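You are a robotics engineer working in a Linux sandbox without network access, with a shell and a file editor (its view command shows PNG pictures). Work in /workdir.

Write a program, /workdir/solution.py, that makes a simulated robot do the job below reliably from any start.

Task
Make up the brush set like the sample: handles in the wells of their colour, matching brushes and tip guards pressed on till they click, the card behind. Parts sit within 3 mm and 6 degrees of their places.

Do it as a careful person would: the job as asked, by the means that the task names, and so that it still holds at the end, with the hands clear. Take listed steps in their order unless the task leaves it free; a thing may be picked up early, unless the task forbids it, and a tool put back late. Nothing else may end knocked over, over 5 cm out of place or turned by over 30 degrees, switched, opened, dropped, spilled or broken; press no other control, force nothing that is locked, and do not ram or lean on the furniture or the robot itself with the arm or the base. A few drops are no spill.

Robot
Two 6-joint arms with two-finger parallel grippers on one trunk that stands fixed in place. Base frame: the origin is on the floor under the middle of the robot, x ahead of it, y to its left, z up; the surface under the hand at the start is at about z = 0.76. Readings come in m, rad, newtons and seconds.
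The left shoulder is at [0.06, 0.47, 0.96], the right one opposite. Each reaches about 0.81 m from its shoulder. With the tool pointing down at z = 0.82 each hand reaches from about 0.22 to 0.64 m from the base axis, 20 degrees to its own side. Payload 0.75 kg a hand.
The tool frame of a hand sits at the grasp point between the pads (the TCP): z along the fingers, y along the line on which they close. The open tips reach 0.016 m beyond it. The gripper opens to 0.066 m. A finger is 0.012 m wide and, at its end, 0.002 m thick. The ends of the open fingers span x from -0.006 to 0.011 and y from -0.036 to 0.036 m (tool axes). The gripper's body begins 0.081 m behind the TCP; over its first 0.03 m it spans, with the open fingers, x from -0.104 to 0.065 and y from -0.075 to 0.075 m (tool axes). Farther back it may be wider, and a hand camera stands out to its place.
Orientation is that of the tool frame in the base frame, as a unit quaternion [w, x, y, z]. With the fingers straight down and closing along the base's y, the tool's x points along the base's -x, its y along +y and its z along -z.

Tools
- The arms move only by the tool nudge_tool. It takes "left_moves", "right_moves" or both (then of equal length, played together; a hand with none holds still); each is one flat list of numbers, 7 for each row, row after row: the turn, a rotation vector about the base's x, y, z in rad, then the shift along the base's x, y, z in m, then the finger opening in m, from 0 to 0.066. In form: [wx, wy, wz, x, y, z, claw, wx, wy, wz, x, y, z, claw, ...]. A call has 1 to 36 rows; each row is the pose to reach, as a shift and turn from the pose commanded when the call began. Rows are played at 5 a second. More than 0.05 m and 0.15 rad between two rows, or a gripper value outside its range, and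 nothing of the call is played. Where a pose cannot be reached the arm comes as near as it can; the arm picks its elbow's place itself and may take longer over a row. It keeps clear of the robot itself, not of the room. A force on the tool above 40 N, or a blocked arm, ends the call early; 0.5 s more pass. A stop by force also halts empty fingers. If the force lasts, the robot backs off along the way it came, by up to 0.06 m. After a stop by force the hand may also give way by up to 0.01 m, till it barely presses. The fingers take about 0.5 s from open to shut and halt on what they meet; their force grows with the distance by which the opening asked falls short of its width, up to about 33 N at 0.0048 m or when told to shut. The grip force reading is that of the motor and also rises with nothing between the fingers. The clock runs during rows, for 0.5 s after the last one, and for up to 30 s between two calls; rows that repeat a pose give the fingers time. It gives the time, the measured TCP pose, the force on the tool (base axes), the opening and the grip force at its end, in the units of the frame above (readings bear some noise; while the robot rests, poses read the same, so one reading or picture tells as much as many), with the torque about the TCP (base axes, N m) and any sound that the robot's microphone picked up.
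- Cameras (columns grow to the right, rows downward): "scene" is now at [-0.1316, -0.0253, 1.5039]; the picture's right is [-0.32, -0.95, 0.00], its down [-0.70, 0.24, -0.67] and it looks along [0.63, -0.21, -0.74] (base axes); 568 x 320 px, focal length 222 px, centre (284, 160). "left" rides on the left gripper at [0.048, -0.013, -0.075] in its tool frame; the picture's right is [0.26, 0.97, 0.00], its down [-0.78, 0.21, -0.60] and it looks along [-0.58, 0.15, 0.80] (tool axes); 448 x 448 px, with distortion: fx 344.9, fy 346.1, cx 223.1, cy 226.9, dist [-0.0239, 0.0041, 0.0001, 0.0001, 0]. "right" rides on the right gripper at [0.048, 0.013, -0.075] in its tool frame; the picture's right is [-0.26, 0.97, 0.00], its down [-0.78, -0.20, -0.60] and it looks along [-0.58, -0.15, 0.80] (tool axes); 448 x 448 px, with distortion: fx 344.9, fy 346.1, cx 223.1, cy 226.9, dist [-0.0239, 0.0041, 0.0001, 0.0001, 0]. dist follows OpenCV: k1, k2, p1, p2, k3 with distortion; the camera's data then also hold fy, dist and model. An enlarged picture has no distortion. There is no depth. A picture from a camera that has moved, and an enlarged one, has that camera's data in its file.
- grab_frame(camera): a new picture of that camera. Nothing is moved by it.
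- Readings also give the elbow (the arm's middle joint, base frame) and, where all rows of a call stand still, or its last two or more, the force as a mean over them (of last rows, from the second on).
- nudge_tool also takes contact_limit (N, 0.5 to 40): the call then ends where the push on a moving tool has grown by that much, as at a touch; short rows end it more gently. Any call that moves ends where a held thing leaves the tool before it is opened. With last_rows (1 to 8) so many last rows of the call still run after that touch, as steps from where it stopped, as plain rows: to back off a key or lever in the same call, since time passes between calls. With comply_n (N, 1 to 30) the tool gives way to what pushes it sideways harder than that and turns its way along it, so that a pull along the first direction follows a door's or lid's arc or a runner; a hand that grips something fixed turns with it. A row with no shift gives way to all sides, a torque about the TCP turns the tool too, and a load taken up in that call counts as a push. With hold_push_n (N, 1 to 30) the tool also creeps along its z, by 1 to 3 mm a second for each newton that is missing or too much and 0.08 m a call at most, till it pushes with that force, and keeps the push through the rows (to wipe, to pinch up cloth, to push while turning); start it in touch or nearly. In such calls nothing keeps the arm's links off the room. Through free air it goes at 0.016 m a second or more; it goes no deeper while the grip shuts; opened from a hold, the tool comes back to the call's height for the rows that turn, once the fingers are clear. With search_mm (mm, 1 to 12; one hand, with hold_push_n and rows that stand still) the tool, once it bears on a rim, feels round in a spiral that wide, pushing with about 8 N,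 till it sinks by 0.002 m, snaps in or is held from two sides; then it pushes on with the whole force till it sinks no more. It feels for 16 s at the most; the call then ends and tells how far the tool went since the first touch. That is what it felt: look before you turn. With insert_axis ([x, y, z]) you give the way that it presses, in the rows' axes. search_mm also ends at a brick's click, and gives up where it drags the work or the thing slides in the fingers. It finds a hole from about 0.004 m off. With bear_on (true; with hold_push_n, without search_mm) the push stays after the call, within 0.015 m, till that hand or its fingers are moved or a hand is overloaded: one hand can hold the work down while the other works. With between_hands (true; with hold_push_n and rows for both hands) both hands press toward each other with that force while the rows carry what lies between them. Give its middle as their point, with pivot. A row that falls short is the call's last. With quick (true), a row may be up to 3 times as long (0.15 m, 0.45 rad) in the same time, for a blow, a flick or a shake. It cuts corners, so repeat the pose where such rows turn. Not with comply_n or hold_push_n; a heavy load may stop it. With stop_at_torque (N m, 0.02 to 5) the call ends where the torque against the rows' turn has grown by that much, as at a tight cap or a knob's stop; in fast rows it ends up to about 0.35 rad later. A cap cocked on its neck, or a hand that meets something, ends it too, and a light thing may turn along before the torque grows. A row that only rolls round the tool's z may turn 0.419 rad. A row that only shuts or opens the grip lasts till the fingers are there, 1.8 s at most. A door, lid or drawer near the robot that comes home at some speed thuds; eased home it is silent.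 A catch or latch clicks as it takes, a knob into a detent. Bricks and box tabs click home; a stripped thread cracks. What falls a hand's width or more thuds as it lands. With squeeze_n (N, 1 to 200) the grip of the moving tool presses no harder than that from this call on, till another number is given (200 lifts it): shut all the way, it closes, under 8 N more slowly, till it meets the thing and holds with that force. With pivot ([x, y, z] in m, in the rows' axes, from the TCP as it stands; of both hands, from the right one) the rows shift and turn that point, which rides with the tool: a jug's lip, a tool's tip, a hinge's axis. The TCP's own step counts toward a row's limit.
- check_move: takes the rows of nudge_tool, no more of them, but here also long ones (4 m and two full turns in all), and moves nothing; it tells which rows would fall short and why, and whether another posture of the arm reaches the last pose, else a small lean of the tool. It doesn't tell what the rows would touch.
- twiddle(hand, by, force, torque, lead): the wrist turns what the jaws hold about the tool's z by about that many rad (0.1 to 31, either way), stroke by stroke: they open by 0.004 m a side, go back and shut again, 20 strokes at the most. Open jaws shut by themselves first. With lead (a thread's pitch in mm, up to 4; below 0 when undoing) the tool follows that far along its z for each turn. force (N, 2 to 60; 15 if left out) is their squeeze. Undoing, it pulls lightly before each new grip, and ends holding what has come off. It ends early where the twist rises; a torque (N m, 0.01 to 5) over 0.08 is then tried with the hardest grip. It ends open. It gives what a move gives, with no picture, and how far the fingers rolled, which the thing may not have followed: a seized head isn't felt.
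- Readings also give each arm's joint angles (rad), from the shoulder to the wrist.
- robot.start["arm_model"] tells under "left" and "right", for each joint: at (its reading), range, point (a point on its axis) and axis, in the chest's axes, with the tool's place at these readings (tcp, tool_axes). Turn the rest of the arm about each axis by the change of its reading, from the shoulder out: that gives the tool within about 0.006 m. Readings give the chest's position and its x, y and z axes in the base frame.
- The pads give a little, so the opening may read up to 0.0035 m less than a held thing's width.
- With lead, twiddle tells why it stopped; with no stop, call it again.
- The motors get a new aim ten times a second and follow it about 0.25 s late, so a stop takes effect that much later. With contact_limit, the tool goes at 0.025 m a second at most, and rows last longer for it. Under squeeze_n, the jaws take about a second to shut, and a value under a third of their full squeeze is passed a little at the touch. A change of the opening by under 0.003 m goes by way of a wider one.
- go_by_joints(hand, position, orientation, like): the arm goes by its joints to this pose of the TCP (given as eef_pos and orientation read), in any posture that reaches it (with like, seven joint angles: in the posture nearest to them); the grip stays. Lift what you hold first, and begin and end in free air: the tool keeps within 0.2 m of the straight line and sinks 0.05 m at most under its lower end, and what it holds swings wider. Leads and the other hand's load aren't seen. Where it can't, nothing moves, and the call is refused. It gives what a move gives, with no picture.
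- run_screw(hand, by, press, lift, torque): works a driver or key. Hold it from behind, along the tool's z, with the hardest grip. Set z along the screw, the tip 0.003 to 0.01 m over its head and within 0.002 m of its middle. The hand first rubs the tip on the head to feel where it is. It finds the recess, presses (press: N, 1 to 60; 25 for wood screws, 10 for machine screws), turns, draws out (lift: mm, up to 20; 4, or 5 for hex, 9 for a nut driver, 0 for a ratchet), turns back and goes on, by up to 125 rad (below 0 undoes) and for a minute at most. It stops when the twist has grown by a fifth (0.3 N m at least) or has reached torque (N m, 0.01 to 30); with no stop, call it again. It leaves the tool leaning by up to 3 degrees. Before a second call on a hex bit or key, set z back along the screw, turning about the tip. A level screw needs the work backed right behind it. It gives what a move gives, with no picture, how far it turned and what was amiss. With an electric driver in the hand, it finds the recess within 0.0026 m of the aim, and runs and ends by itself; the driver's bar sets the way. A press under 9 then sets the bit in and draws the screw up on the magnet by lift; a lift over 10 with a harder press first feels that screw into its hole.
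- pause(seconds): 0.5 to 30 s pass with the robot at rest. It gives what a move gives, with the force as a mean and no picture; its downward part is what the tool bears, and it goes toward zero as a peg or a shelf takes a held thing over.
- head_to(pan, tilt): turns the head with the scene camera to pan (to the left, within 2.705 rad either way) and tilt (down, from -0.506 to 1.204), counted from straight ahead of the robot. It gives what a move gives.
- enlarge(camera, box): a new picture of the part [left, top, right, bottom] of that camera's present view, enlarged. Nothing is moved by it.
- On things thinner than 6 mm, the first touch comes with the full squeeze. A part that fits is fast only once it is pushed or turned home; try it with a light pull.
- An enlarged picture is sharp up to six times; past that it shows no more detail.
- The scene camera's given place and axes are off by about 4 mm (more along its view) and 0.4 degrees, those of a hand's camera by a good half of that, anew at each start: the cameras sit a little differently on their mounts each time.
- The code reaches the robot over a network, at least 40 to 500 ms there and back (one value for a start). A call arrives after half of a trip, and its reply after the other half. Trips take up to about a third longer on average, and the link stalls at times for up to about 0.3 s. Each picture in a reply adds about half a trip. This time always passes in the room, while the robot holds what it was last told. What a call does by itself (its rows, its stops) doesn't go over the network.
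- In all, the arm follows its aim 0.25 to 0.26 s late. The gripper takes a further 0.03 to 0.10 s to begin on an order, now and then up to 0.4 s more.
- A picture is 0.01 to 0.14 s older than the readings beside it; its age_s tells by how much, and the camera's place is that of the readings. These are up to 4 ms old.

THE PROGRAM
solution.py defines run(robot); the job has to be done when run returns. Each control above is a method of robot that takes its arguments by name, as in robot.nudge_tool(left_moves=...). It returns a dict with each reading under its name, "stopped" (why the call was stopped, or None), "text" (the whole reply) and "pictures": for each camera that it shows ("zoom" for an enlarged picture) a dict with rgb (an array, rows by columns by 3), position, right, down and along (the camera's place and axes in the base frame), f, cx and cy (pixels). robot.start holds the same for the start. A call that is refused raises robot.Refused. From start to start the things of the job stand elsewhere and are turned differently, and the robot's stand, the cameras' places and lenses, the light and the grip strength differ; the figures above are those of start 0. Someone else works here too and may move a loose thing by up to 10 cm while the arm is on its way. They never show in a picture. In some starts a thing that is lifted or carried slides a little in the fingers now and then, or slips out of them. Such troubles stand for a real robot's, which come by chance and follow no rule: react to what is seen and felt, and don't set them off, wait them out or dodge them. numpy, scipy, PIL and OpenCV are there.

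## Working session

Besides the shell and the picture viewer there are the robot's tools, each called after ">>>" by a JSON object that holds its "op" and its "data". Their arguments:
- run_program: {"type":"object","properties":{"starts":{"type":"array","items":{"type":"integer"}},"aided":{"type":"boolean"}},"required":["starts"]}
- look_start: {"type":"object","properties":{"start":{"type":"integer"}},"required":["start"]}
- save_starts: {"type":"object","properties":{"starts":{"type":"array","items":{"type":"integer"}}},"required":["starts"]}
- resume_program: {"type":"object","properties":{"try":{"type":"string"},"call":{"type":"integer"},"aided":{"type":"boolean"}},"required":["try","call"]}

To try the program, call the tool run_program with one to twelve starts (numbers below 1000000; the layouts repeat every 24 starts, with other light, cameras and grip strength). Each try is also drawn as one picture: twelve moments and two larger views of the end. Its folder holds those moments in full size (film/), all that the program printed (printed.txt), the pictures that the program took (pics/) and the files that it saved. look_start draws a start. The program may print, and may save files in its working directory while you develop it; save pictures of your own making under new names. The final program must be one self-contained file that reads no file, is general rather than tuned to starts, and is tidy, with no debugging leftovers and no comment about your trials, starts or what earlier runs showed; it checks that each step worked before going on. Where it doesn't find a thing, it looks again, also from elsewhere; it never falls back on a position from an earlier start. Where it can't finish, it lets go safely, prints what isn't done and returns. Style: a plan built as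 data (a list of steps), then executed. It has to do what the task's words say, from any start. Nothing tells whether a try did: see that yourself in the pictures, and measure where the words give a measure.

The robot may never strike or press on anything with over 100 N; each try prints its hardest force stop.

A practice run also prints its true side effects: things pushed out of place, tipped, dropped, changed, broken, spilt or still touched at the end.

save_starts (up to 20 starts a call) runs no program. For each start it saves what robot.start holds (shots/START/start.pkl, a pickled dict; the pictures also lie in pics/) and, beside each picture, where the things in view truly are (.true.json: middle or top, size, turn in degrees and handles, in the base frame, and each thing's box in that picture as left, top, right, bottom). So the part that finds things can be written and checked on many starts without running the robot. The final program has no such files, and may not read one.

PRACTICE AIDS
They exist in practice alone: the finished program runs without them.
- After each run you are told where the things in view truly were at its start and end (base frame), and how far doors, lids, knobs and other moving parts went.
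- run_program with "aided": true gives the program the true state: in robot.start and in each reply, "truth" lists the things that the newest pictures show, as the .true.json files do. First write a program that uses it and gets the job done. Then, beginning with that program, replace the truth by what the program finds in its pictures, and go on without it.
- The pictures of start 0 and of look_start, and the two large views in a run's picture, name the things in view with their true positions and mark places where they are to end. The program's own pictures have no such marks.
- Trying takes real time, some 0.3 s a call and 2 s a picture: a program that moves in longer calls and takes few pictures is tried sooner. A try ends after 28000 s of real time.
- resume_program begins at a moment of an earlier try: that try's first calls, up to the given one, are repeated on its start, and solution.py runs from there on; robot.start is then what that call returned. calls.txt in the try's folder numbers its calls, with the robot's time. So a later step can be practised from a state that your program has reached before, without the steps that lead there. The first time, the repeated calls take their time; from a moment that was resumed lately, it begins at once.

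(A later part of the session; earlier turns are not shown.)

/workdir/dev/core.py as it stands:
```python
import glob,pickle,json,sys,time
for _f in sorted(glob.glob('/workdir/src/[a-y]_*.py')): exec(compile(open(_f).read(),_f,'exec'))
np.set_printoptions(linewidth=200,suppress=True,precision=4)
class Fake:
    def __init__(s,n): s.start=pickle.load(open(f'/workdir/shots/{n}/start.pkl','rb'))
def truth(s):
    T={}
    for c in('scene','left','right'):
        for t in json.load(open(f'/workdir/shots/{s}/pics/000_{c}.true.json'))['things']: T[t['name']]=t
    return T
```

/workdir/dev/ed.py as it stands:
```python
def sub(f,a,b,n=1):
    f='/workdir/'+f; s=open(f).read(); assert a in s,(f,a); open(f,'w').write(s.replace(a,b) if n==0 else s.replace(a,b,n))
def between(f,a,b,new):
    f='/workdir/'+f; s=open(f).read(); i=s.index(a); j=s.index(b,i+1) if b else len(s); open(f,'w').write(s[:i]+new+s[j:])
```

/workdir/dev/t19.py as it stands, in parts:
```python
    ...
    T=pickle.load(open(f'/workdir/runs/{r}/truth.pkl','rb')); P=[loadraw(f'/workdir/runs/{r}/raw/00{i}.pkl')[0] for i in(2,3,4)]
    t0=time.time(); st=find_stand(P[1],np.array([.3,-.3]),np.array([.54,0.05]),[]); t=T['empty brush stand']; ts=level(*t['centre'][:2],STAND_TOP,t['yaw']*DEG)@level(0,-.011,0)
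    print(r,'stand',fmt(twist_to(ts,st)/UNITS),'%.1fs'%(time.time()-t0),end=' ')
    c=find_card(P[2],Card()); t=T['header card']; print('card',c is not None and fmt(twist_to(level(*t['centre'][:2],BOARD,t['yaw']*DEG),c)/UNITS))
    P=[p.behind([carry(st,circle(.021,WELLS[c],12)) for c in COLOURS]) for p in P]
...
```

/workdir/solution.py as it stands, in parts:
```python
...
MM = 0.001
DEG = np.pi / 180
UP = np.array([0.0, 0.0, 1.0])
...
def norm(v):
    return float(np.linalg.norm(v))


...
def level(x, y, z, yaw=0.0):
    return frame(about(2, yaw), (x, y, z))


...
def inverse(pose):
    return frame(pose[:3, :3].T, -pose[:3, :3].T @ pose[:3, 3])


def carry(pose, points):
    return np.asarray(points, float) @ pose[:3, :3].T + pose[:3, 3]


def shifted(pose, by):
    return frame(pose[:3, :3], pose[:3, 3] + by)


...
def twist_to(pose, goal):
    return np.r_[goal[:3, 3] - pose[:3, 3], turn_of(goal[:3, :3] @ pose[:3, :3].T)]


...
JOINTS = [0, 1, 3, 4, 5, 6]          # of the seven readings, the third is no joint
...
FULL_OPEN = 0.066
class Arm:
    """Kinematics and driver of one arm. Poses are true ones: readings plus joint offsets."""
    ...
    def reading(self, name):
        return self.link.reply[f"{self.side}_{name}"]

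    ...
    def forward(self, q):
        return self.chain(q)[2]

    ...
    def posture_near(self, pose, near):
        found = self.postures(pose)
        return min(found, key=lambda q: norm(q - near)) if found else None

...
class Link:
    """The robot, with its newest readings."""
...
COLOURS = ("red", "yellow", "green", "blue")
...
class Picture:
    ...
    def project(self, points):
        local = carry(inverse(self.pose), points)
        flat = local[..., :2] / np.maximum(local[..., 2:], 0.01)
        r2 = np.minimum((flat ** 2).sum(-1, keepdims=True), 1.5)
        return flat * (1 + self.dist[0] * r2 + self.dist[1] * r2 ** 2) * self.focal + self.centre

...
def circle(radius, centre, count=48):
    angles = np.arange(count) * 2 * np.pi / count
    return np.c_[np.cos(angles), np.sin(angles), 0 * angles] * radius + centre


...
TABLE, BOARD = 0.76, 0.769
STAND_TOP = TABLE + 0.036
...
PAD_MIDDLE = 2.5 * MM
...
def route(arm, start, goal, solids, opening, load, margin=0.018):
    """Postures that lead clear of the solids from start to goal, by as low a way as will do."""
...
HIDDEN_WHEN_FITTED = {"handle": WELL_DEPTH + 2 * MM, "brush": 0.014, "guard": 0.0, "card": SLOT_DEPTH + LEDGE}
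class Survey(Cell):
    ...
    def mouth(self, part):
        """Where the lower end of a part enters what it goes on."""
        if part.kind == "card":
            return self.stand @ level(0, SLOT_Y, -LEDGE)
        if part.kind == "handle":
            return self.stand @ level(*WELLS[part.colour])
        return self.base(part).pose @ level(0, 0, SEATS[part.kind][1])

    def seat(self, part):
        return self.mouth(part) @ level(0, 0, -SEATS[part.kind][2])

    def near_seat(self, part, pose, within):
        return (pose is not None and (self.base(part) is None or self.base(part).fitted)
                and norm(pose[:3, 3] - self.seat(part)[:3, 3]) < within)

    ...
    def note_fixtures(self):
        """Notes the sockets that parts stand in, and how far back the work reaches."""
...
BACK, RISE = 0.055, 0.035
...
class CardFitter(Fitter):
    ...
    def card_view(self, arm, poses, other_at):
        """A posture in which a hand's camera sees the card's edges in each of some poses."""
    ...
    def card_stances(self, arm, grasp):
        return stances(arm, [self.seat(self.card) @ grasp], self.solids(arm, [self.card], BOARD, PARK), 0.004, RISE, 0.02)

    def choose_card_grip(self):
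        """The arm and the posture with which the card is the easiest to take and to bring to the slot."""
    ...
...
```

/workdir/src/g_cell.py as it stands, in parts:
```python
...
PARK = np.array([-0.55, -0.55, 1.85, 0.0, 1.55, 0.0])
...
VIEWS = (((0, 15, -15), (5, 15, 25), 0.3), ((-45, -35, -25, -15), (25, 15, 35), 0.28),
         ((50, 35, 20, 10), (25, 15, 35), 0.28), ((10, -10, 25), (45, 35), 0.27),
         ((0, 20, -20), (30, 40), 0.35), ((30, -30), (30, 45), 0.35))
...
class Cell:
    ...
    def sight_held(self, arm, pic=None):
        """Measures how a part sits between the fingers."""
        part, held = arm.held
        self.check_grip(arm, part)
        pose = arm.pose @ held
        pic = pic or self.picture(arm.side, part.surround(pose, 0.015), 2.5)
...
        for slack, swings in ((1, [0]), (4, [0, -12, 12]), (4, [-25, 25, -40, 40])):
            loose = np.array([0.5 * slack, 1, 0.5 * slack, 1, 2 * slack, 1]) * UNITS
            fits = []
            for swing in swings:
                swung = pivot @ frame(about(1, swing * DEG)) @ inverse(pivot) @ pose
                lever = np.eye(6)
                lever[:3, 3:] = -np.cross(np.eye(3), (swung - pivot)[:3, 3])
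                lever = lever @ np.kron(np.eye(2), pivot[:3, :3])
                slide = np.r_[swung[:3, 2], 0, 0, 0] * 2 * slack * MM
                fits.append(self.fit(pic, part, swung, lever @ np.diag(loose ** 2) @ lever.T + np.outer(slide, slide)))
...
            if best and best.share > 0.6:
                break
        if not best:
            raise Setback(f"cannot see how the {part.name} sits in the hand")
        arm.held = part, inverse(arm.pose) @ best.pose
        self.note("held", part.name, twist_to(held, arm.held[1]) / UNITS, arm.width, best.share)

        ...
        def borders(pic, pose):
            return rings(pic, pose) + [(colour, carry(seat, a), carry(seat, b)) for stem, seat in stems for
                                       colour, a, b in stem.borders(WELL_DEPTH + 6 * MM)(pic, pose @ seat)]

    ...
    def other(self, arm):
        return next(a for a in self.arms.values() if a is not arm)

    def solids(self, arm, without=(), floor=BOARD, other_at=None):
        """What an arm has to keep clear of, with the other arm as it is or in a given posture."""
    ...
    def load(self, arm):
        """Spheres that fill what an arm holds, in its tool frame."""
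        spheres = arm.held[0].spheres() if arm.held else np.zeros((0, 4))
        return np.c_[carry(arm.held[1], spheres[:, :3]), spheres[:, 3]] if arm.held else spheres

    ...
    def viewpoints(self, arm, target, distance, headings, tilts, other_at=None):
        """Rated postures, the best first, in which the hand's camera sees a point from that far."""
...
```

```bash
cd /workdir/dev; python3 - <<'EOF'
from ed import *
sub('src/g_cell.py',"            best = max(filter(None, fits + [best]), key=lambda seen: seen.share, default=None)\n","            best = max(filter(None, fits + [best]), key=lambda seen: seen.share + 0.15 * (seen is best), default=None)\n")
sub('src/g_cell.py',"        best = None\n        pivot = arm.pose @ level(PAD_MIDDLE, 0, 0.008)\n","        pivot, best = arm.pose @ level(PAD_MIDDLE, 0, 0.008), None\n")
EOF
cat > hooks.py <<'EOF'
import os,sys,types,pickle,glob,re,traceback,time
NAMES={'thin nylon brush':('brush','red'),'slim nylon brush':('brush','yellow'),'medium nylon brush':('brush','green'),'thick nylon brush':('brush','blue')}
for c in COLOURS: NAMES[c+' handle']=('handle',c); NAMES[c+' tip guard']=('guard',c)
def fmt(x):
    if isinstance(x,np.ndarray): return '['+','.join(('%.4f' if x.size==3 and .7<x[2]<1.2 and abs(x[:2]).max()<.8 and x[0]>.15 else '%.1f')%v for v in x.ravel())+']'
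    if isinstance(x,(float,np.floating)): return '%.4g'%x
    return str(x)
BaseJob=Job
class Job(BaseJob):
    def __init__(s,robot):
        f=robot.start['time_s']>1 and find_checkpoint(robot)
        if f:
            register(); d,start,clicks=pickle.load(open(f,'rb')); s.__dict__.update(d)
            s.link=Link(robot); s.link.start=start; s.link.clicks=clicks
            for a in s.arms.values(): a.link=s.link
        else: BaseJob.__init__(s,robot); s.calls=0
        s.logf=open('log.txt','w'); s.n=0; os.makedirs('fits',exist_ok=True); os.makedirs('raw',exist_ok=True)
        inner=s.link.call; globals()['JOB']=s
        def call(name,**a):
            s.calls+=1; r=inner(name,**a)
            extra=[l for l in r['text'].split('\n') if not l.startswith(('left_','right_','chest','head pan','time_s','left joints','right joints','truth'))]
            if name not in('enlarge','grab_frame','head_to') and (r.get('stopped') or any(extra)): s.note('  >',name,r.get('stopped'),' | '.join(extra)[:300])
            return r
        s.link.call=call; s.link.trace=s.note
    def note(s,*w): sys.modules['builtins'].print('%6.1f #%d'%(s.link.reply['time_s'],s.calls),*[fmt(x) for x in w],file=s.logf,flush=True)
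    def drawn(s,pic,pose,borders,label):
        s.n+=1; k=2
        im=cv2.resize(pic.rgb,None,fx=k,fy=k,interpolation=cv2.INTER_CUBIC)
        for c in cv2.findContours(pic.covered,cv2.RETR_EXTERNAL,cv2.CHAIN_APPROX_SIMPLE)[0]: cv2.polylines(im,[c*k],True,(255,0,255),1)
        if borders:
          for _,a,b in borders(pic,pose):
            for p in np.clip((pic.project(carry(pose,a))+.5)*k-.5,-9999,9999): cv2.circle(im,(int(p[0]*16),int(p[1]*16)),16,(255,255,255),-1,cv2.LINE_AA,4)
        cv2.putText(im,f'{s.n} #{s.calls} {label}',(5,40),0,.8,(0,255,255),2)
        cv2.imwrite(f'fits/{s.n:03d}_{s.calls}.jpg',im[...,::-1])
        d=dict(pic.__dict__); d.pop('values'); d['masks']={}; d['rgb']=cv2.imencode('.png',d['rgb'])[1]; d['covered']=cv2.imencode('.png',d['covered'])[1]
        pickle.dump((d,pose,label),open(f'raw/{s.n:03d}_{s.calls}.pkl','wb'))
    def state(s,a,tag):
        x=''
        if a.held and s.near_seat(a.held[0],a.pose@a.held[1],.05): x='off '+fmt(((a.pose@a.held[1])[:3,3]-s.mouth(a.held[0])[:3,3])/MM+0.0001)
        s.note(' ',tag,'e',twist_to(a.forward(a.target),a.pose)[:3]/MM,'w%.1f'%(a.width/MM),'F',np.array(a.reading('contact_force')),x)
    def checkpoint(s):
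        register(); link=s.link; keep={k:s.__dict__.pop(k) for k in('logf','link')}
        for a in s.arms.values(): a.link=None
        pickle.dump((s.__dict__,link.start,link.clicks),open(f'ck_{s.calls}.pkl','wb'))
        s.__dict__.update(keep)
        for a in s.arms.values(): a.link=link
        s.note('CHECKPOINT')
    def survey(s): s.checkpoint(); s.note('SURVEY'); BaseJob.survey(s)
    def choose(s,parts): s.checkpoint(); return BaseJob.choose(s,parts)
    def slot_card(s,arm): s.checkpoint(); return BaseJob.slot_card(s,arm)
def register():
    m=sys.modules[Arm.__module__]=types.ModuleType(Arm.__module__); m.__dict__.update(globals())
def print(*w):
    tb=sys.exc_info()[2]
    JOB.note('TROUBLE',*w,'@',tb and '>'.join(f.name for f in traceback.extract_tb(tb)[1:]))
    sys.modules['builtins'].print(*[str(x)[:70] for x in w])
def find_checkpoint(robot):
    for f in sorted(glob.glob('/workdir/runs/*/ck_*.pkl'),reverse=True):
        n=int(re.findall(r'ck_(\d+)',f)[0])
        try: T=[float(l.split()[0]) for l in open(os.path.dirname(f)+'/log.txt') if f'#{n} CHECKPOINT' in l]
        except OSError: continue
        if T and abs(T[0]-robot.start['time_s'])<2 and os.path.dirname(f).split('_start')[1]==os.getcwd().split('_start')[1] and f>'/workdir/runs/017':
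            register(); d=pickle.load(open(f,'rb'))[0]
            if all(abs(a.target-a.offsets-np.array(robot.start[a.side+'_joint angles'])[JOINTS]).max()<.05 for a in d['arms'].values()): return f
    raise RuntimeError('no checkpoint')
EOF
cat > build.py <<'EOF'
import ast,glob,sys
HOOKS={'note','state','drawn','trace'}
src='\n'.join(open(f).read().strip('\n')+'\n\n' for f in sorted(glob.glob('/workdir/src/[a-y]_*.py'))).rstrip('\n')+'\n'
if 'dev' in sys.argv:
    src+='\n'+open('/workdir/dev/hooks.py').read()+''.join(open(f).read() for f in sys.argv[2:])
else:
    lines=src.split('\n'); drop=set()
    for n in ast.walk(ast.parse(src)):
        if isinstance(n,ast.Expr) and isinstance(n.value,ast.Call) and getattr(n.value.func,'attr','') in HOOKS: drop|=set(range(n.lineno-1,n.end_lineno))
        if isinstance(n,ast.FunctionDef) and n.name in HOOKS: drop|=set(range(n.lineno-1,n.end_lineno+1))
    drop|={i for i,l in enumerate(lines) if l.endswith('# dev')}
    src='\n'.join(l for i,l in enumerate(lines) if i not in drop)
compile(src,'solution.py','exec'); open('/workdir/solution.py','w').write(src); print(src.count('\n'),'lines')
EOF
cat > devjob.py <<'EOF'
from core import *
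exec(open('/workdir/dev/hooks.py').read().replace('def print(','def print_('))
def loadraw(f):
    d,pose,label=pickle.load(open(f,'rb')); pic=Picture.__new__(Picture); pic.__dict__.update(d)
    pic.rgb=cv2.imdecode(d['rgb'],-1); pic.covered=cv2.imdecode(d['covered'],-1); pic.values=pic.rgb.astype(np.float32); return pic,pose,label
class A(Arm):
    joints=property(lambda s:s.target); pose=property(lambda s:s.forward(s.target)); width=property(lambda s:2*s.held[0].radius-MM if s.held else .066)
def offline(n,upto=()):
    j=BaseJob(Fake(n)); T=truth(n)
    for a in j.arms.values(): a.target=PARK; a.__class__=A
    for k,t in T.items():
        if k in NAMES:
            p=j.parts[NAMES[k]]; p.pose=level(*t['centre'][:2],BOARD); p.sunk={'handle':.013,'brush':.015,'guard':0}[p.kind]
    t=T['empty brush stand']; j.stand=level(*t['centre'][:2],STAND_TOP,t['yaw']*DEG)@level(0,-.011,0)
    t=T['header card']; j.card.pose=level(*t['centre'][:2],BOARD,t['yaw']*DEG); j.note_fixtures()
    for kind in upto:
        for c in COLOURS: p=j.parts[kind,c]; p.pose=j.seat(p); p.fitted=True; p.sunk=HIDDEN_WHEN_FITTED[kind]
    return j
def loadck(f,start=None):
    m=sys.modules['<run_path>']=types.ModuleType('<run_path>'); m.__dict__.update(globals())
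    d,st,_=pickle.load(open(f,'rb')); j=BaseJob.__new__(BaseJob); j.__dict__.update(d); j.link=Link(types.SimpleNamespace(start=st))
    for a in j.arms.values(): a.link=j.link; a.__class__=A
    j.note=lambda *w:print(*map(fmt,w)); return j
EOF
cat > t17.py <<'EOF'
from devjob import *
for n in map(int,sys.argv[1:]):
    j=offline(n); t0=time.time(); v=[]
    for side,arm in j.arms.items():
        v.append(''.join(str(min(1,len(j.viewpoints(arm,j.stand[:3,3],d+(side=='left')*.04,np.multiply(h,arm.sign),t)))) for h,t,d in VIEWS))
    j=offline(n,('handle','brush','guard'))
    try: a,q0=j.choose_card_grip()
    except Setback as e: print(n,e); continue
    g=inverse(j.card.pose)@a.forward(q0)
    v1=j.card_view(a,[j.card.pose],PARK); r=[route(a,PARK,v1,j.solids(a),FULL_OPEN,None)]
    over=a.posture_near(shifted(a.forward(q0),UP*(.137-g[2,3])),q0); r.append(route(a,v1,over,j.solids(a),.066,None))
    a.held=(j.card,inverse(g)); a.target=up=a.posture_near(shifted(a.forward(q0),UP*RISE),q0)
    q1=min(j.card_stances(a,g),key=lambda s:s[0]+.2*norm(s[2]-up))[2]; P=j.mouth(j.card)@level(0,.02,.022)
    hov=a.posture_near(P@g,q1); w=j.other(a)
    try: v2=j.card_view(w,[P,j.seat(j.card)],hov); r.append(route(w,PARK,v2,j.solids(w),FULL_OPEN,None,.03)); eye=(w.forward(v2)@w.mount)[:3,3]; loc=carry(inverse(j.mouth(j.card)),eye); w.target=v2
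    except Setback as x: loc=x
    r.append(route(a,up,hov,j.solids(a),.004,j.load(a),.012))
    print(n,v,a.side,np.sign(g[0,3]),'%.0f'%(np.arccos(-g[2,2])/DEG),[x and len(x) for x in r],loc,'%.1fs'%(time.time()-t0))
EOF
python3 build.py dev; python3 t17.py $(seq 0 2 23) > a.txt & python3 t17.py $(seq 1 2 23) > b.txt; wait; sort -n a.txt b.txt
```

```text
2279 lines
0 ['111111', '111111'] right 1.0 55 [1, 1, 1, 6] [ 0.1022 -0.2359  0.1907] 8.9s
1 ['111111', '111111'] right -1.0 30 [1, 2, 2, None] [-0.1711  0.236   0.1907] 12.7s
2 ['111111', '111111'] right 1.0 65 [1, 3, 4, 6] [-0.0831 -0.265   0.1153] 8.5s
3 ['111111', '111111'] right 1.0 55 [1, 2, 4, 5] [-0.0856 -0.2643  0.1153] 6.5s
4 ['111111', '111111'] right -1.0 55 [1, 2, 1, 9] [0.1731 0.2612 0.1153] 10.3s
5 ['111111', '111111'] right 1.0 55 [1, 1, 2, 6] [-0.0945 -0.2388  0.1907] 7.5s
6 ['111111', '111111'] right 1.0 55 [1, 1, 1, 10] [ 0.1093 -0.2329  0.1907] 7.3s
7 ['111111', '111111'] right -1.0 45 [1, 3, 1, 7] [0.209  0.2308 0.1153] 8.3s
8 ['111111', '111111'] right 1.0 65 [1, 3, 1, 10] [ 0.1182 -0.2289  0.1907] 7.9s
9 ['111111', '111111'] right 1.0 55 [1, 2, 3, 4] [-0.1551 -0.2331  0.1153] 4.6s
10 ['111111', '111111'] right -1.0 30 [1, 2, 1, 9] [0.1792 0.2567 0.1153] 7.5s
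11 ['111111', '111111'] right -1.0 35 [1, 3, 1, 8] [0.1835 0.2533 0.1153] 9.0s
12 ['111111', '111111'] right -1.0 55 [1, 2, 1, 11] [0.185  0.2522 0.1153] 10.4s
13 ['111111', '111111'] right 1.0 78 [1, 4, 2, 1] [-0.1444 -0.2394  0.1153] 4.1s
14 ['111111', '111111'] right -1.0 55 [1, 2, 4, 9] [0.1571 0.2719 0.1153] 5.2s
15 ['111111', '111111'] right -1.0 45 [1, 2, 2, 7] [0.2546 0.1726 0.1153] 8.0s
16 ['111111', '111111'] right 1.0 78 [1, 1, 1, 1] [-0.1296 -0.2231  0.1907] 3.6s
17 ['111111', '111111'] right 1.0 78 [1, 5, 1, 1] [-0.15   -0.2362  0.1153] 3.6s
18 ['111111', '111111'] right 1.0 78 [1, 5, 2, 2] [-0.1462 -0.2383  0.1153] 4.3s
19 ['111111', '111111'] right -1.0 45 [1, 3, 1, None] [-0.1675  0.2388  0.1907] 7.8s
20 ['111111', '111111'] right 1.0 78 [1, 4, 1, 14] [-0.1518 -0.2351  0.1153] 12.3s
21 ['111111', '111111'] right 1.0 78 [1, 5, 1, 1] [-0.1519 -0.235   0.1153] 4.1s
22 ['111111', '111111'] right -1.0 45 [1, 3, 3, 7] [0.2332 0.2037 0.1153] 8.2s
23 ['111111', '111111'] right -1.0 45 [1, 4, 2, 11] [0.1856 0.2517 0.1153] 5.0s
```

```bash
cd /workdir; ls; ls src dev; wc -l src/*.py; cat dev/build.py; cat dev/hooks.py
```

```text
dev
lay.py
pics
runs
shots
solution.py
src
start0
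v.png
v2.png
dev:
__pycache__
a.txt
b.txt
build.py
cal.pkl
colstat.py
core.py
devjob.py
ed.py
ex.py
ex2.py
ex3.py
ex4.py
hooks.py
kin.py
lay2.py
lg.sh
old_j_job.txt
old_k_card.txt
refit.py
t1.py
t10.py
t11.py
t12.py
t13.py
t14.py
t15.py
t16.py
t17.py
t18.py
t19.py
t2.py
t3.py
t4.py
t5.py
t6.py
t7.py
t8.py
t9.py
tile.py
vis0.py

src:
a_geometry.py
b_arm.py
c_vision.py
d_stand.py
e_parts.py
f_room.py
g_cell.py
h_find.py
i_survey.py
j_job.py
k_card.py
l_plan.py
   103 src/a_geometry.py
   249 src/b_arm.py
   222 src/c_vision.py
   101 src/d_stand.py
   121 src/e_parts.py
   148 src/f_room.py
   288 src/g_cell.py
   168 src/h_find.py
   217 src/i_survey.py
   331 src/j_job.py
   183 src/k_card.py
    82 src/l_plan.py
  2213 total
import ast,glob,sys
HOOKS={'note','state','drawn','trace'}
src='\n'.join(open(f).read().strip('\n')+'\n\n' for f in sorted(glob.glob('/workdir/src/[a-y]_*.py'))).rstrip('\n')+'\n'
if 'dev' in sys.argv:
    src+='\n'+open('/workdir/dev/hooks.py').read()+''.join(open(f).read() for f in sys.argv[2:])
else:
    lines=src.split('\n'); drop=set()
    for n in ast.walk(ast.parse(src)):
        if isinstance(n,ast.Expr) and isinstance(n.value,ast.Call) and getattr(n.value.func,'attr','') in HOOKS: drop|=set(range(n.lineno-1,n.end_lineno))
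        if isinstance(n,ast.FunctionDef) and n.name in HOOKS: drop|=set(range(n.lineno-1,n.end_lineno+1))
    drop|={i for i,l in enumerate(lines) if l.endswith('# dev')}
    src='\n'.join(l for i,l in enumerate(lines) if i not in drop)
compile(src,'solution.py','exec'); open('/workdir/solution.py','w').write(src); print(src.count('\n'),'lines')
import os,sys,types,pickle,glob,re,traceback,time
NAMES={'thin nylon brush':('brush','red'),'slim nylon brush':('brush','yellow'),'medium nylon brush':('brush','green'),'thick nylon brush':('brush','blue')}
for c in COLOURS: NAMES[c+' handle']=('handle',c); NAMES[c+' tip guard']=('guard',c)
def fmt(x):
    if isinstance(x,np.ndarray): return '['+','.join(('%.4f' if x.size==3 and .7<x[2]<1.2 and abs(x[:2]).max()<.8 and x[0]>.15 else '%.1f')%v for v in x.ravel())+']'
    if isinstance(x,(float,np.floating)): return '%.4g'%x
    return str(x)
BaseJob=Job
class Job(BaseJob):
    def __init__(s,robot):
        f=robot.start['time_s']>1 and find_checkpoint(robot)
        if f:
            register(); d,start,clicks=pickle.load(open(f,'rb')); s.__dict__.update(d)
            s.link=Link(robot); s.link.start=start; s.link.clicks=clicks
            for a in s.arms.values(): a.link=s.link
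        else: BaseJob.__init__(s,robot); s.calls=0
        s.logf=open('log.txt','w'); s.n=0; os.makedirs('fits',exist_ok=True); os.makedirs('raw',exist_ok=True)
        inner=s.link.call; globals()['JOB']=s
        def call(name,**a):
            s.calls+=1; r=inner(name,**a)
            extra=[l for l in r['text'].split('\n') if not l.startswith(('left_','right_','chest','head pan','time_s','left joints','right joints','truth'))]
            if name not in('enlarge','grab_frame','head_to') and (r.get('stopped') or any(extra)): s.note('  >',name,r.get('stopped'),' | '.join(extra)[:300])
            return r
        s.link.call=call; s.link.trace=s.note
    def note(s,*w): sys.modules['builtins'].print('%6.1f #%d'%(s.link.reply['time_s'],s.calls),*[fmt(x) for x in w],file=s.logf,flush=True)
    def drawn(s,pic,pose,borders,label):
        s.n+=1; k=2
        im=cv2.resize(pic.rgb,None,fx=k,fy=k,interpolation=cv2.INTER_CUBIC)
        for c in cv2.findContours(pic.covered,cv2.RETR_EXTERNAL,cv2.CHAIN_APPROX_SIMPLE)[0]: cv2.polylines(im,[c*k],True,(255,0,255),1)
        if borders:
          for _,a,b in borders(pic,pose):
            for p in np.clip((pic.project(carry(pose,a))+.5)*k-.5,-9999,9999): cv2.circle(im,(int(p[0]*16),int(p[1]*16)),16,(255,255,255),-1,cv2.LINE_AA,4)
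        cv2.putText(im,f'{s.n} #{s.calls} {label}',(5,40),0,.8,(0,255,255),2)
        cv2.imwrite(f'fits/{s.n:03d}_{s.calls}.jpg',im[...,::-1])
        d=dict(pic.__dict__); d.pop('values'); d['masks']={}; d['rgb']=cv2.imencode('.png',d['rgb'])[1]; d['covered']=cv2.imencode('.png',d['covered'])[1]
        pickle.dump((d,pose,label),open(f'raw/{s.n:03d}_{s.calls}.pkl','wb'))
    def state(s,a,tag):
        x=''
        if a.held and s.near_seat(a.held[0],a.pose@a.held[1],.05): x='off '+fmt(((a.pose@a.held[1])[:3,3]-s.mouth(a.held[0])[:3,3])/MM+0.0001)
        s.note(' ',tag,'e',twist_to(a.forward(a.target),a.pose)[:3]/MM,'w%.1f'%(a.width/MM),'F',np.array(a.reading('contact_force')),x)
    def checkpoint(s):
        register(); link=s.link; keep={k:s.__dict__.pop(k) for k in('logf','link')}
        for a in s.arms.values(): a.link=None
        pickle.dump((s.__dict__,link.start,link.clicks),open(f'ck_{s.calls}.pkl','wb'))
        s.__dict__.update(keep)
        for a in s.arms.values(): a.link=link
        s.note('CHECKPOINT')
    def survey(s): s.checkpoint(); s.note('SURVEY'); BaseJob.survey(s)
    def choose(s,parts): s.checkpoint(); return BaseJob.choose(s,parts)
    def slot_card(s,arm): s.checkpoint(); return BaseJob.slot_card(s,arm)
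def register():
    m=sys.modules[Arm.__module__]=types.ModuleType(Arm.__module__); m.__dict__.update(globals())
def print(*w):
    tb=sys.exc_info()[2]
    JOB.note('TROUBLE',*w,'@',tb and '>'.join(f.name for f in traceback.extract_tb(tb)[1:]))
    sys.modules['builtins'].print(*[str(x)[:70] for x in w])
def find_checkpoint(robot):
    for f in sorted(glob.glob('/workdir/runs/*/ck_*.pkl'),reverse=True):
        n=int(re.findall(r'ck_(\d+)',f)[0])
        try: T=[float(l.split()[0]) for l in open(os.path.dirname(f)+'/log.txt') if f'#{n} CHECKPOINT' in l]
        except OSError: continue
        if T and abs(T[0]-robot.start['time_s'])<2 and os.path.dirname(f).split('_start')[1]==os.getcwd().split('_start')[1] and f>'/workdir/runs/017':
            register(); d=pickle.load(open(f,'rb'))[0]
            if all(abs(a.target-a.offsets-np.array(robot.start[a.side+'_joint angles'])[JOINTS]).max()<.05 for a in d['arms'].values()): return f
    raise RuntimeError('no checkpoint')
```

```bash
cd /workdir; cat src/k_card.py src/l_plan.py; cat dev/t17.py; cat dev/devjob.py
```

```text
# ---------------------------------------------------------------- the card

# The card is taken near an end, clear of the brushes: at these heights, with these tilts of the fingers.
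CARD_GRIP_X = 0.074
CARD_GRIPS = [(0.102, tilt) for tilt in (25, 30, 35, 45, 55)] + [(0.07, tilt) for tilt in (55, 65, 78)]

# Places of the card's lower corner under the hand: mm toward the slot's far end, behind the slot and
# above the ledge; then the degrees by which the far corner is raised.
CARD_WAITING = (0, 20, 22, 0)
CARD_ENTERING = ((5, 6, 12, 5), (5, 6, 2.5, 5),          # just over the ledge
                 (5, -2.5, 2.5, 5),                      # against the step
                 (5, -2, -7, 5))                         # down it into the slot
CARD_SINKING = ((-3.5, 0, -7, 5),                        # against the slot's near end
                (-2, 0, -14, 2.5), (-1.5, 0, -SLOT_DEPTH / MM, 0))
CARD_AIMS = ((0, 0), (-2, -2), (0, 3), (3, -4))          # further tries go a little elsewhere


def flat_in_grip(held):
    """A card's pose in the tool frame, set into the plane between the pads."""
    normal = np.array([0, np.sign(held[1, 1]), 0])
    grip = carry(inverse(held), (0, 0, 0)) * (1, 0, 1)
    axes = turn(turn_between(held[:3, 1], normal)) @ held[:3, :3]
    return frame(axes, -axes @ grip)


class CardFitter(Fitter):

    def sight_card(self, camera, poses, spread, sides=True, mend=np.eye(4)):
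        """The card's pose, near one of some poses, as a camera sees it; mend corrects the camera's place."""
        pic, holder = self.picture(camera, self.card.surround(poses[0], 0.02), 6), self.holder()
        pic.pose = mend @ pic.pose
        pic = self.screened(pic, carry(poses[0], UP * 0.06), [self.card])
        if holder:
            pic = pic.behind(finger_bodies(holder.pose, 0.008) + hand_bodies(holder.pose))
        borders = self.card.borders(sides)
        pose, _, share = fit_edges(pic, snap_to_edges(pic, poses, spread, borders), spread, borders, 1.5 * MM)
        self.drawn(pic, pose, borders, f"card {share:.2f}")
        if share < 0.4:
            raise Setback("the card is not where it should be")
        return pose

    def card_view(self, arm, poses, other_at):
        """A posture in which a hand's camera sees the card's edges in each of some poses."""
        middle, eye, rated = carry(poses[0], UP * 0.05), self.eye(arm.side), []
        corners = np.array([(-0.085, 0, 0.02), (-0.085, 0, 0.115), (0.085, 0, 0.115), (0.085, 0, 0.02)])
        edges = np.linspace(corners[:-1], corners[1:], 24).transpose(1, 0, 2)
        other = self.other(arm).forward(other_at)
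        for cost, q in self.viewpoints(arm, middle, 0.3, range(-70, 71, 10), (15, 30, 45, 60), other_at):
            tool = arm.forward(q)
            eye.pose = tool @ arm.mount
            view = self.screened(eye.behind(finger_bodies(tool, FULL_OPEN) + hand_bodies(other)), middle, [self.card])
            left, top, right = np.min([[view.shows(view.project(carry(pose, edge)), 10).mean() for edge in edges]
                                       for pose in poses], 0)
            facing = abs(unit(middle - eye.pose[:3, 3]) @ poses[0][:3, 1])
            rated.append((0.1 * cost - 2 * top - max(left, right) - 0.5 * min(left, right) - 4 * min(facing, 0.7), q))
        if not rated:
            raise Setback("the card cannot be looked at")
        return min(rated, key=cost_of)[1]

    def card_stances(self, arm, grasp):
        return stances(arm, [self.seat(self.card) @ grasp], self.solids(arm, [self.card], BOARD, PARK), 0.004, RISE, 0.02)

    def choose_card_grip(self):
        """The arm and the posture with which the card is the easiest to take and to bring to the slot."""
        plans = []
        for arm in self.arms.values():
            solids = self.solids(arm, [self.card], BOARD, PARK)
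            for end in (1, -1):
                for height, tilt in CARD_GRIPS:
                    axes = tool_axes(np.pi * (end > 0), tilt * DEG)
                    grasp = frame(axes, (CARD_GRIP_X * end, 0, height) - axes @ (PAD_MIDDLE, 0, 0.007))
                    plans += [(taking + leaving + 0.2 * norm((q - there)[3:]), arm, q)
                              for taking, _, q in stances(arm, [self.card.pose @ grasp], solids, 0.02, 0, 0.04)
                              for leaving, _, there in self.card_stances(arm, grasp)]
        if not plans:
            raise Setback("no hand can bring the card to the slot")
        self.note("plan card", *min(plans, key=cost_of)[::2])
        return min(plans, key=cost_of)[1:]

    def take_card(self, arm, q):
        card = self.card
        grasp = inverse(card.pose) @ arm.forward(q)
        self.park(self.other(arm))
        self.travel(arm, self.card_view(arm, [card.pose], PARK), FULL_OPEN)
        before = card.pose
        card.pose = self.sight_card(arm.side, [card.pose @ level(0, 0, 0, yaw * DEG) for yaw in (0, -2, 2, -4, 4, -6, 6)],
                                    np.diag((np.array([4, 4, 1, 0.6, 0.6, 1.5]) * UNITS) ** 2))
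        self.note("card", card.pose[:3, 3], twist_to(before, card.pose) / UNITS)
        tool = card.pose @ grasp
        self.travel(arm, reach(arm, shifted(tool, UP * (card.HIGH[2] + 0.022 - grasp[2, 3])), q), 0.022)
        arm.settle(shifted(tool, UP * 0.012), UP, 1.2 * MM, 3)
        arm.glide(tool, 0.2)
        self.state(arm, "at")
        self.shut_on(arm, card)
        arm.held = card, flat_in_grip(arm.held[1])
        self.lift(arm)

    def sight_held_card(self, arm, mend, sides):
        """Measures with the other hand's camera how the card sits in the fingers, in which it can swing.

        Gives the heights of its lower corners over the slot's floor.
        """
        card, held = arm.held
        self.check_grip(arm, card)
        pivot = arm.pose @ level(PAD_MIDDLE, 0, 0.01)
        poses = [pivot @ frame(about(1, swing * DEG)) @ inverse(pivot) @ arm.pose @ held
                 for swing in sorted(np.arange(-18, 19, 1.5), key=abs)]
        swing = np.r_[np.cross(pivot[:3, 1], (poses[0] - pivot)[:3, 3]), pivot[:3, 1]] * 1.5 * DEG
        spread = upright_spread((2.5 if sides else 0.3) * MM, 2 * MM, 0.3 * DEG) + np.outer(swing, swing)
        seen = self.sight_card(self.other(arm).side, poses, spread, sides, mend)
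        self.note("card seen", twist_to(inverse(self.stand) @ poses[0], inverse(self.stand) @ seen) / UNITS,
                  "off seat", twist_to(np.eye(4), inverse(self.seat(card)) @ seen) / UNITS)
        arm.held = card, flat_in_grip(inverse(arm.pose) @ seen)
        return self.corner_heights(seen)

    def corner_heights(self, pose):
        return carry(inverse(self.seat(self.card)) @ pose, [(-0.085, 0, 0), (0.085, 0, 0)])[:, 2]

    def slot_card(self, arm):
        """Feels the card's near corner into the slot and to its end, then swings the rest down."""
        card, watcher = self.card, self.other(arm)
        end = np.sign(inverse(arm.held[1])[0, 3])
        corner = np.array([end * 0.085, 0, 0])

        def card_at(place, aim=(0, 0)):
            toward, behind, above = np.add(place[:3], (*aim, 0)) * MM
            return (self.mouth(card) @ frame(about(1, end * place[3] * DEG), corner + (-end * toward, behind, above))
                    @ level(*-corner))

        def move(places, aim):
            for place in places:
                arm.glide(card_at(place, aim) @ inverse(arm.held[1]), 0.1)
                self.state(arm, f"card {place} {carry(inverse(self.mouth(card)) @ arm.pose @ arm.held[1], corner) - corner}")

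        self.check_grip(arm, card)
        found = self.card_stances(arm, inverse(arm.held[1]))
        if not found:
            raise Setback("the card cannot be brought to the slot as it is held")
        near = min(found, key=lambda stance: stance[0] + 0.2 * norm(stance[2] - arm.target))[2]
        waiting = reach(arm, card_at(CARD_WAITING) @ inverse(arm.held[1]), near)
        self.travel(watcher, self.card_view(watcher, [card_at(CARD_WAITING), self.seat(card)], waiting), FULL_OPEN, 0.03)
        mend = self.stand @ inverse(self.fit_set(self.picture(watcher.side), self.stand))
        self.travel(arm, waiting, margin=0.012)
        for aim in CARD_AIMS:
            self.sight_held_card(arm, mend, True)
            move(CARD_ENTERING, aim)
            if carry(inverse(self.mouth(card)) @ arm.pose @ arm.held[1], corner)[2] < -3.5 * MM:
                move(CARD_SINKING, aim)
                if self.sight_held_card(arm, mend, False).max() < SLOT_DEPTH - 8 * MM:
                    break
            self.back_off(arm, UP * (0.012 - min(0, carry(inverse(self.mouth(card)) @ arm.pose @ arm.held[1], corner)[2])))
            move([CARD_WAITING], (0, 0))
        else:
            raise Setback("the card does not go into the slot")
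        move(CARD_SINKING[-1:], (1, 0))
        self.let_go(arm, 0.009, RISE)
        card.pose, card.sunk = self.seat(card), HIDDEN_WHEN_FITTED["card"]
        self.check_card(watcher, mend)

    def check_card(self, arm, mend):
        """Looks whether the card is down in the slot at both ends."""
        seat = self.seat(self.card)
        poses = [seat @ level(0, 0, abs(lean) * 0.085) @ frame(about(1, lean)) for lean in np.array([0, 2, -2, 5, -5]) * DEG]
        heights = self.corner_heights(self.sight_card(arm.side, poses, upright_spread(MM, 3 * MM, DEG), False, mend))
        self.note("card corners", heights / MM)
        if np.abs(heights).max() > 5 * MM:
            raise Setback("the card is not down in the slot")
        self.card.fitted = True

    def fit_card(self):
        self.at_work = self.card
        if self.holder():
            self.slot_card(self.holder())
        elif self.card.pose is None:
            raise Setback("the card is not to be seen")
        elif self.near_seat(self.card, self.card.pose, 0.01):
            left = self.arms["left"]
            self.travel(left, self.card_view(left, [self.card.pose], PARK), FULL_OPEN, 0.03)
            self.check_card(left, np.eye(4))
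        else:
            self.take_card(*self.choose_card_grip())


# ---------------------------------------------------------------- the plan

class Job(CardFitter):

    def all_fitted(self, kind):
        return all(part.fitted for part in self.parts.values() if part.kind == kind)

    def recover(self):
        """After a setback: takes stock of what the hands hold and gets them out of harm's way."""
        if self.at_work:
            self.at_work.troubles += 1
        self.at_work = None
        for arm in self.arms.values():
            arm.lose_aim()
            if arm.held and not self.grips(arm, arm.held[0]):
                arm.held[0].pose, arm.held = self.pose_of(arm.held[0]), None
            if not arm.held and arm.opening < arm.width + MM < FULL_OPEN or not arm.held and arm.opening == 0:
                arm.grip(max(arm.width, 0.012) + 0.012)
            if norm(arm.target - PARK) > 0.2:
                self.back_off(arm, (UP if arm.held else -arm.pose[:3, 2]) * RISE)

    def put_back(self, arm):
        """Lets what a hand holds go where it was taken."""
        tool = arm.forward(arm.taken_at)
        self.travel(arm, reach(arm, shifted(tool, UP * RISE), arm.taken_at))
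        try:
            arm.glide(tool, 0.15, contact_limit=12)
        except Stopped:
            pass
        self.let_go(arm)

    def leave_off(self):
        """Ends with empty hands that are clear of the work."""
        for arm in self.arms.values():
            for _ in range(3):
                try:
                    if arm.held:
                        self.put_back(arm)
                    self.park(arm)
                except Setback as trouble:
                    print(trouble)
                    arm.lose_aim()


Step = namedtuple("Step", "task act is_done arguments")

PLAN = [
    Step("learn where the hands truly are", Job.calibrate_arms, lambda job: job.calibrated, ()),
    Step("put the handles into the wells of their colour", Job.fit_next, Job.all_fitted, ("handle",)),
    Step("press the brushes into the handles", Job.fit_next, Job.all_fitted, ("brush",)),
    Step("press the tip guards onto the brushes", Job.fit_next, Job.all_fitted, ("guard",)),
    Step("stand the card in the slot behind them", Job.fit_card, lambda job: job.card.fitted, ()),
]
MOST_ACTS, MOST_SETBACKS = 80, 16


def steps_left(job):
    return [step for step in PLAN if not step.is_done(job, *step.arguments)]


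def run(robot):
    """Works through the plan. After each step and each setback it looks anew at what is left to do."""
    job, step, setbacks, shaken = Job(robot), None, 0, False
    for _ in range(MOST_ACTS):
        try:
            if shaken:
                shaken = False
                job.recover()
            if step not in steps_left(job):
                job.survey()
                if not steps_left(job):
                    break
                step = steps_left(job)[0]
            step.act(job, *step.arguments)
        except Setback as trouble:
            print(trouble)
            step, setbacks, shaken = None, setbacks + 1, True
            if setbacks >= MOST_SETBACKS:
                break
    job.leave_off()
    for step in steps_left(job):
        print("not done:", step.task)
from devjob import *
for n in map(int,sys.argv[1:]):
    j=offline(n); t0=time.time(); v=[]
    for side,arm in j.arms.items():
        v.append(''.join(str(min(1,len(j.viewpoints(arm,j.stand[:3,3],d+(side=='left')*.04,np.multiply(h,arm.sign),t)))) for h,t,d in VIEWS))
    j=offline(n,('handle','brush','guard'))
    try: a,q0=j.choose_card_grip()
    except Setback as e: print(n,e); continue
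    g=inverse(j.card.pose)@a.forward(q0)
    v1=j.card_view(a,[j.card.pose],PARK); r=[route(a,PARK,v1,j.solids(a),FULL_OPEN,None)]
    over=a.posture_near(shifted(a.forward(q0),UP*(.137-g[2,3])),q0); r.append(route(a,v1,over,j.solids(a),.066,None))
    a.held=(j.card,inverse(g)); a.target=up=a.posture_near(shifted(a.forward(q0),UP*RISE),q0)
    q1=min(j.card_stances(a,g),key=lambda s:s[0]+.2*norm(s[2]-up))[2]; P=j.mouth(j.card)@level(0,.02,.022)
    hov=a.posture_near(P@g,q1); w=j.other(a)
    try: v2=j.card_view(w,[P,j.seat(j.card)],hov); r.append(route(w,PARK,v2,j.solids(w),FULL_OPEN,None,.03)); eye=(w.forward(v2)@w.mount)[:3,3]; loc=carry(inverse(j.mouth(j.card)),eye); w.target=v2
    except Setback as x: loc=x
    r.append(route(a,up,hov,j.solids(a),.004,j.load(a),.012))
    print(n,v,a.side,np.sign(g[0,3]),'%.0f'%(np.arccos(-g[2,2])/DEG),[x and len(x) for x in r],loc,'%.1fs'%(time.time()-t0))
from core import *
exec(open('/workdir/dev/hooks.py').read().replace('def print(','def print_('))
def loadraw(f):
    d,pose,label=pickle.load(open(f,'rb')); pic=Picture.__new__(Picture); pic.__dict__.update(d)
    pic.rgb=cv2.imdecode(d['rgb'],-1); pic.covered=cv2.imdecode(d['covered'],-1); pic.values=pic.rgb.astype(np.float32); return pic,pose,label
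class A(Arm):
    joints=property(lambda s:s.target); pose=property(lambda s:s.forward(s.target)); width=property(lambda s:2*s.held[0].radius-MM if s.held else .066)
def offline(n,upto=()):
    j=BaseJob(Fake(n)); T=truth(n)
    for a in j.arms.values(): a.target=PARK; a.__class__=A
    for k,t in T.items():
        if k in NAMES:
            p=j.parts[NAMES[k]]; p.pose=level(*t['centre'][:2],BOARD); p.sunk={'handle':.013,'brush':.015,'guard':0}[p.kind]
    t=T['empty brush stand']; j.stand=level(*t['centre'][:2],STAND_TOP,t['yaw']*DEG)@level(0,-.011,0)
    t=T['header card']; j.card.pose=level(*t['centre'][:2],BOARD,t['yaw']*DEG); j.note_fixtures()
    for kind in upto:
        for c in COLOURS: p=j.parts[kind,c]; p.pose=j.seat(p); p.fitted=True; p.sunk=HIDDEN_WHEN_FITTED[kind]
    return j
def loadck(f,start=None):
    m=sys.modules['<run_path>']=types.ModuleType('<run_path>'); m.__dict__.update(globals())
    d,st,_=pickle.load(open(f,'rb')); j=BaseJob.__new__(BaseJob); j.__dict__.update(d); j.link=Link(types.SimpleNamespace(start=st))
    for a in j.arms.values(): a.link=j.link; a.__class__=A
    j.note=lambda *w:print(*map(fmt,w)); return j
```

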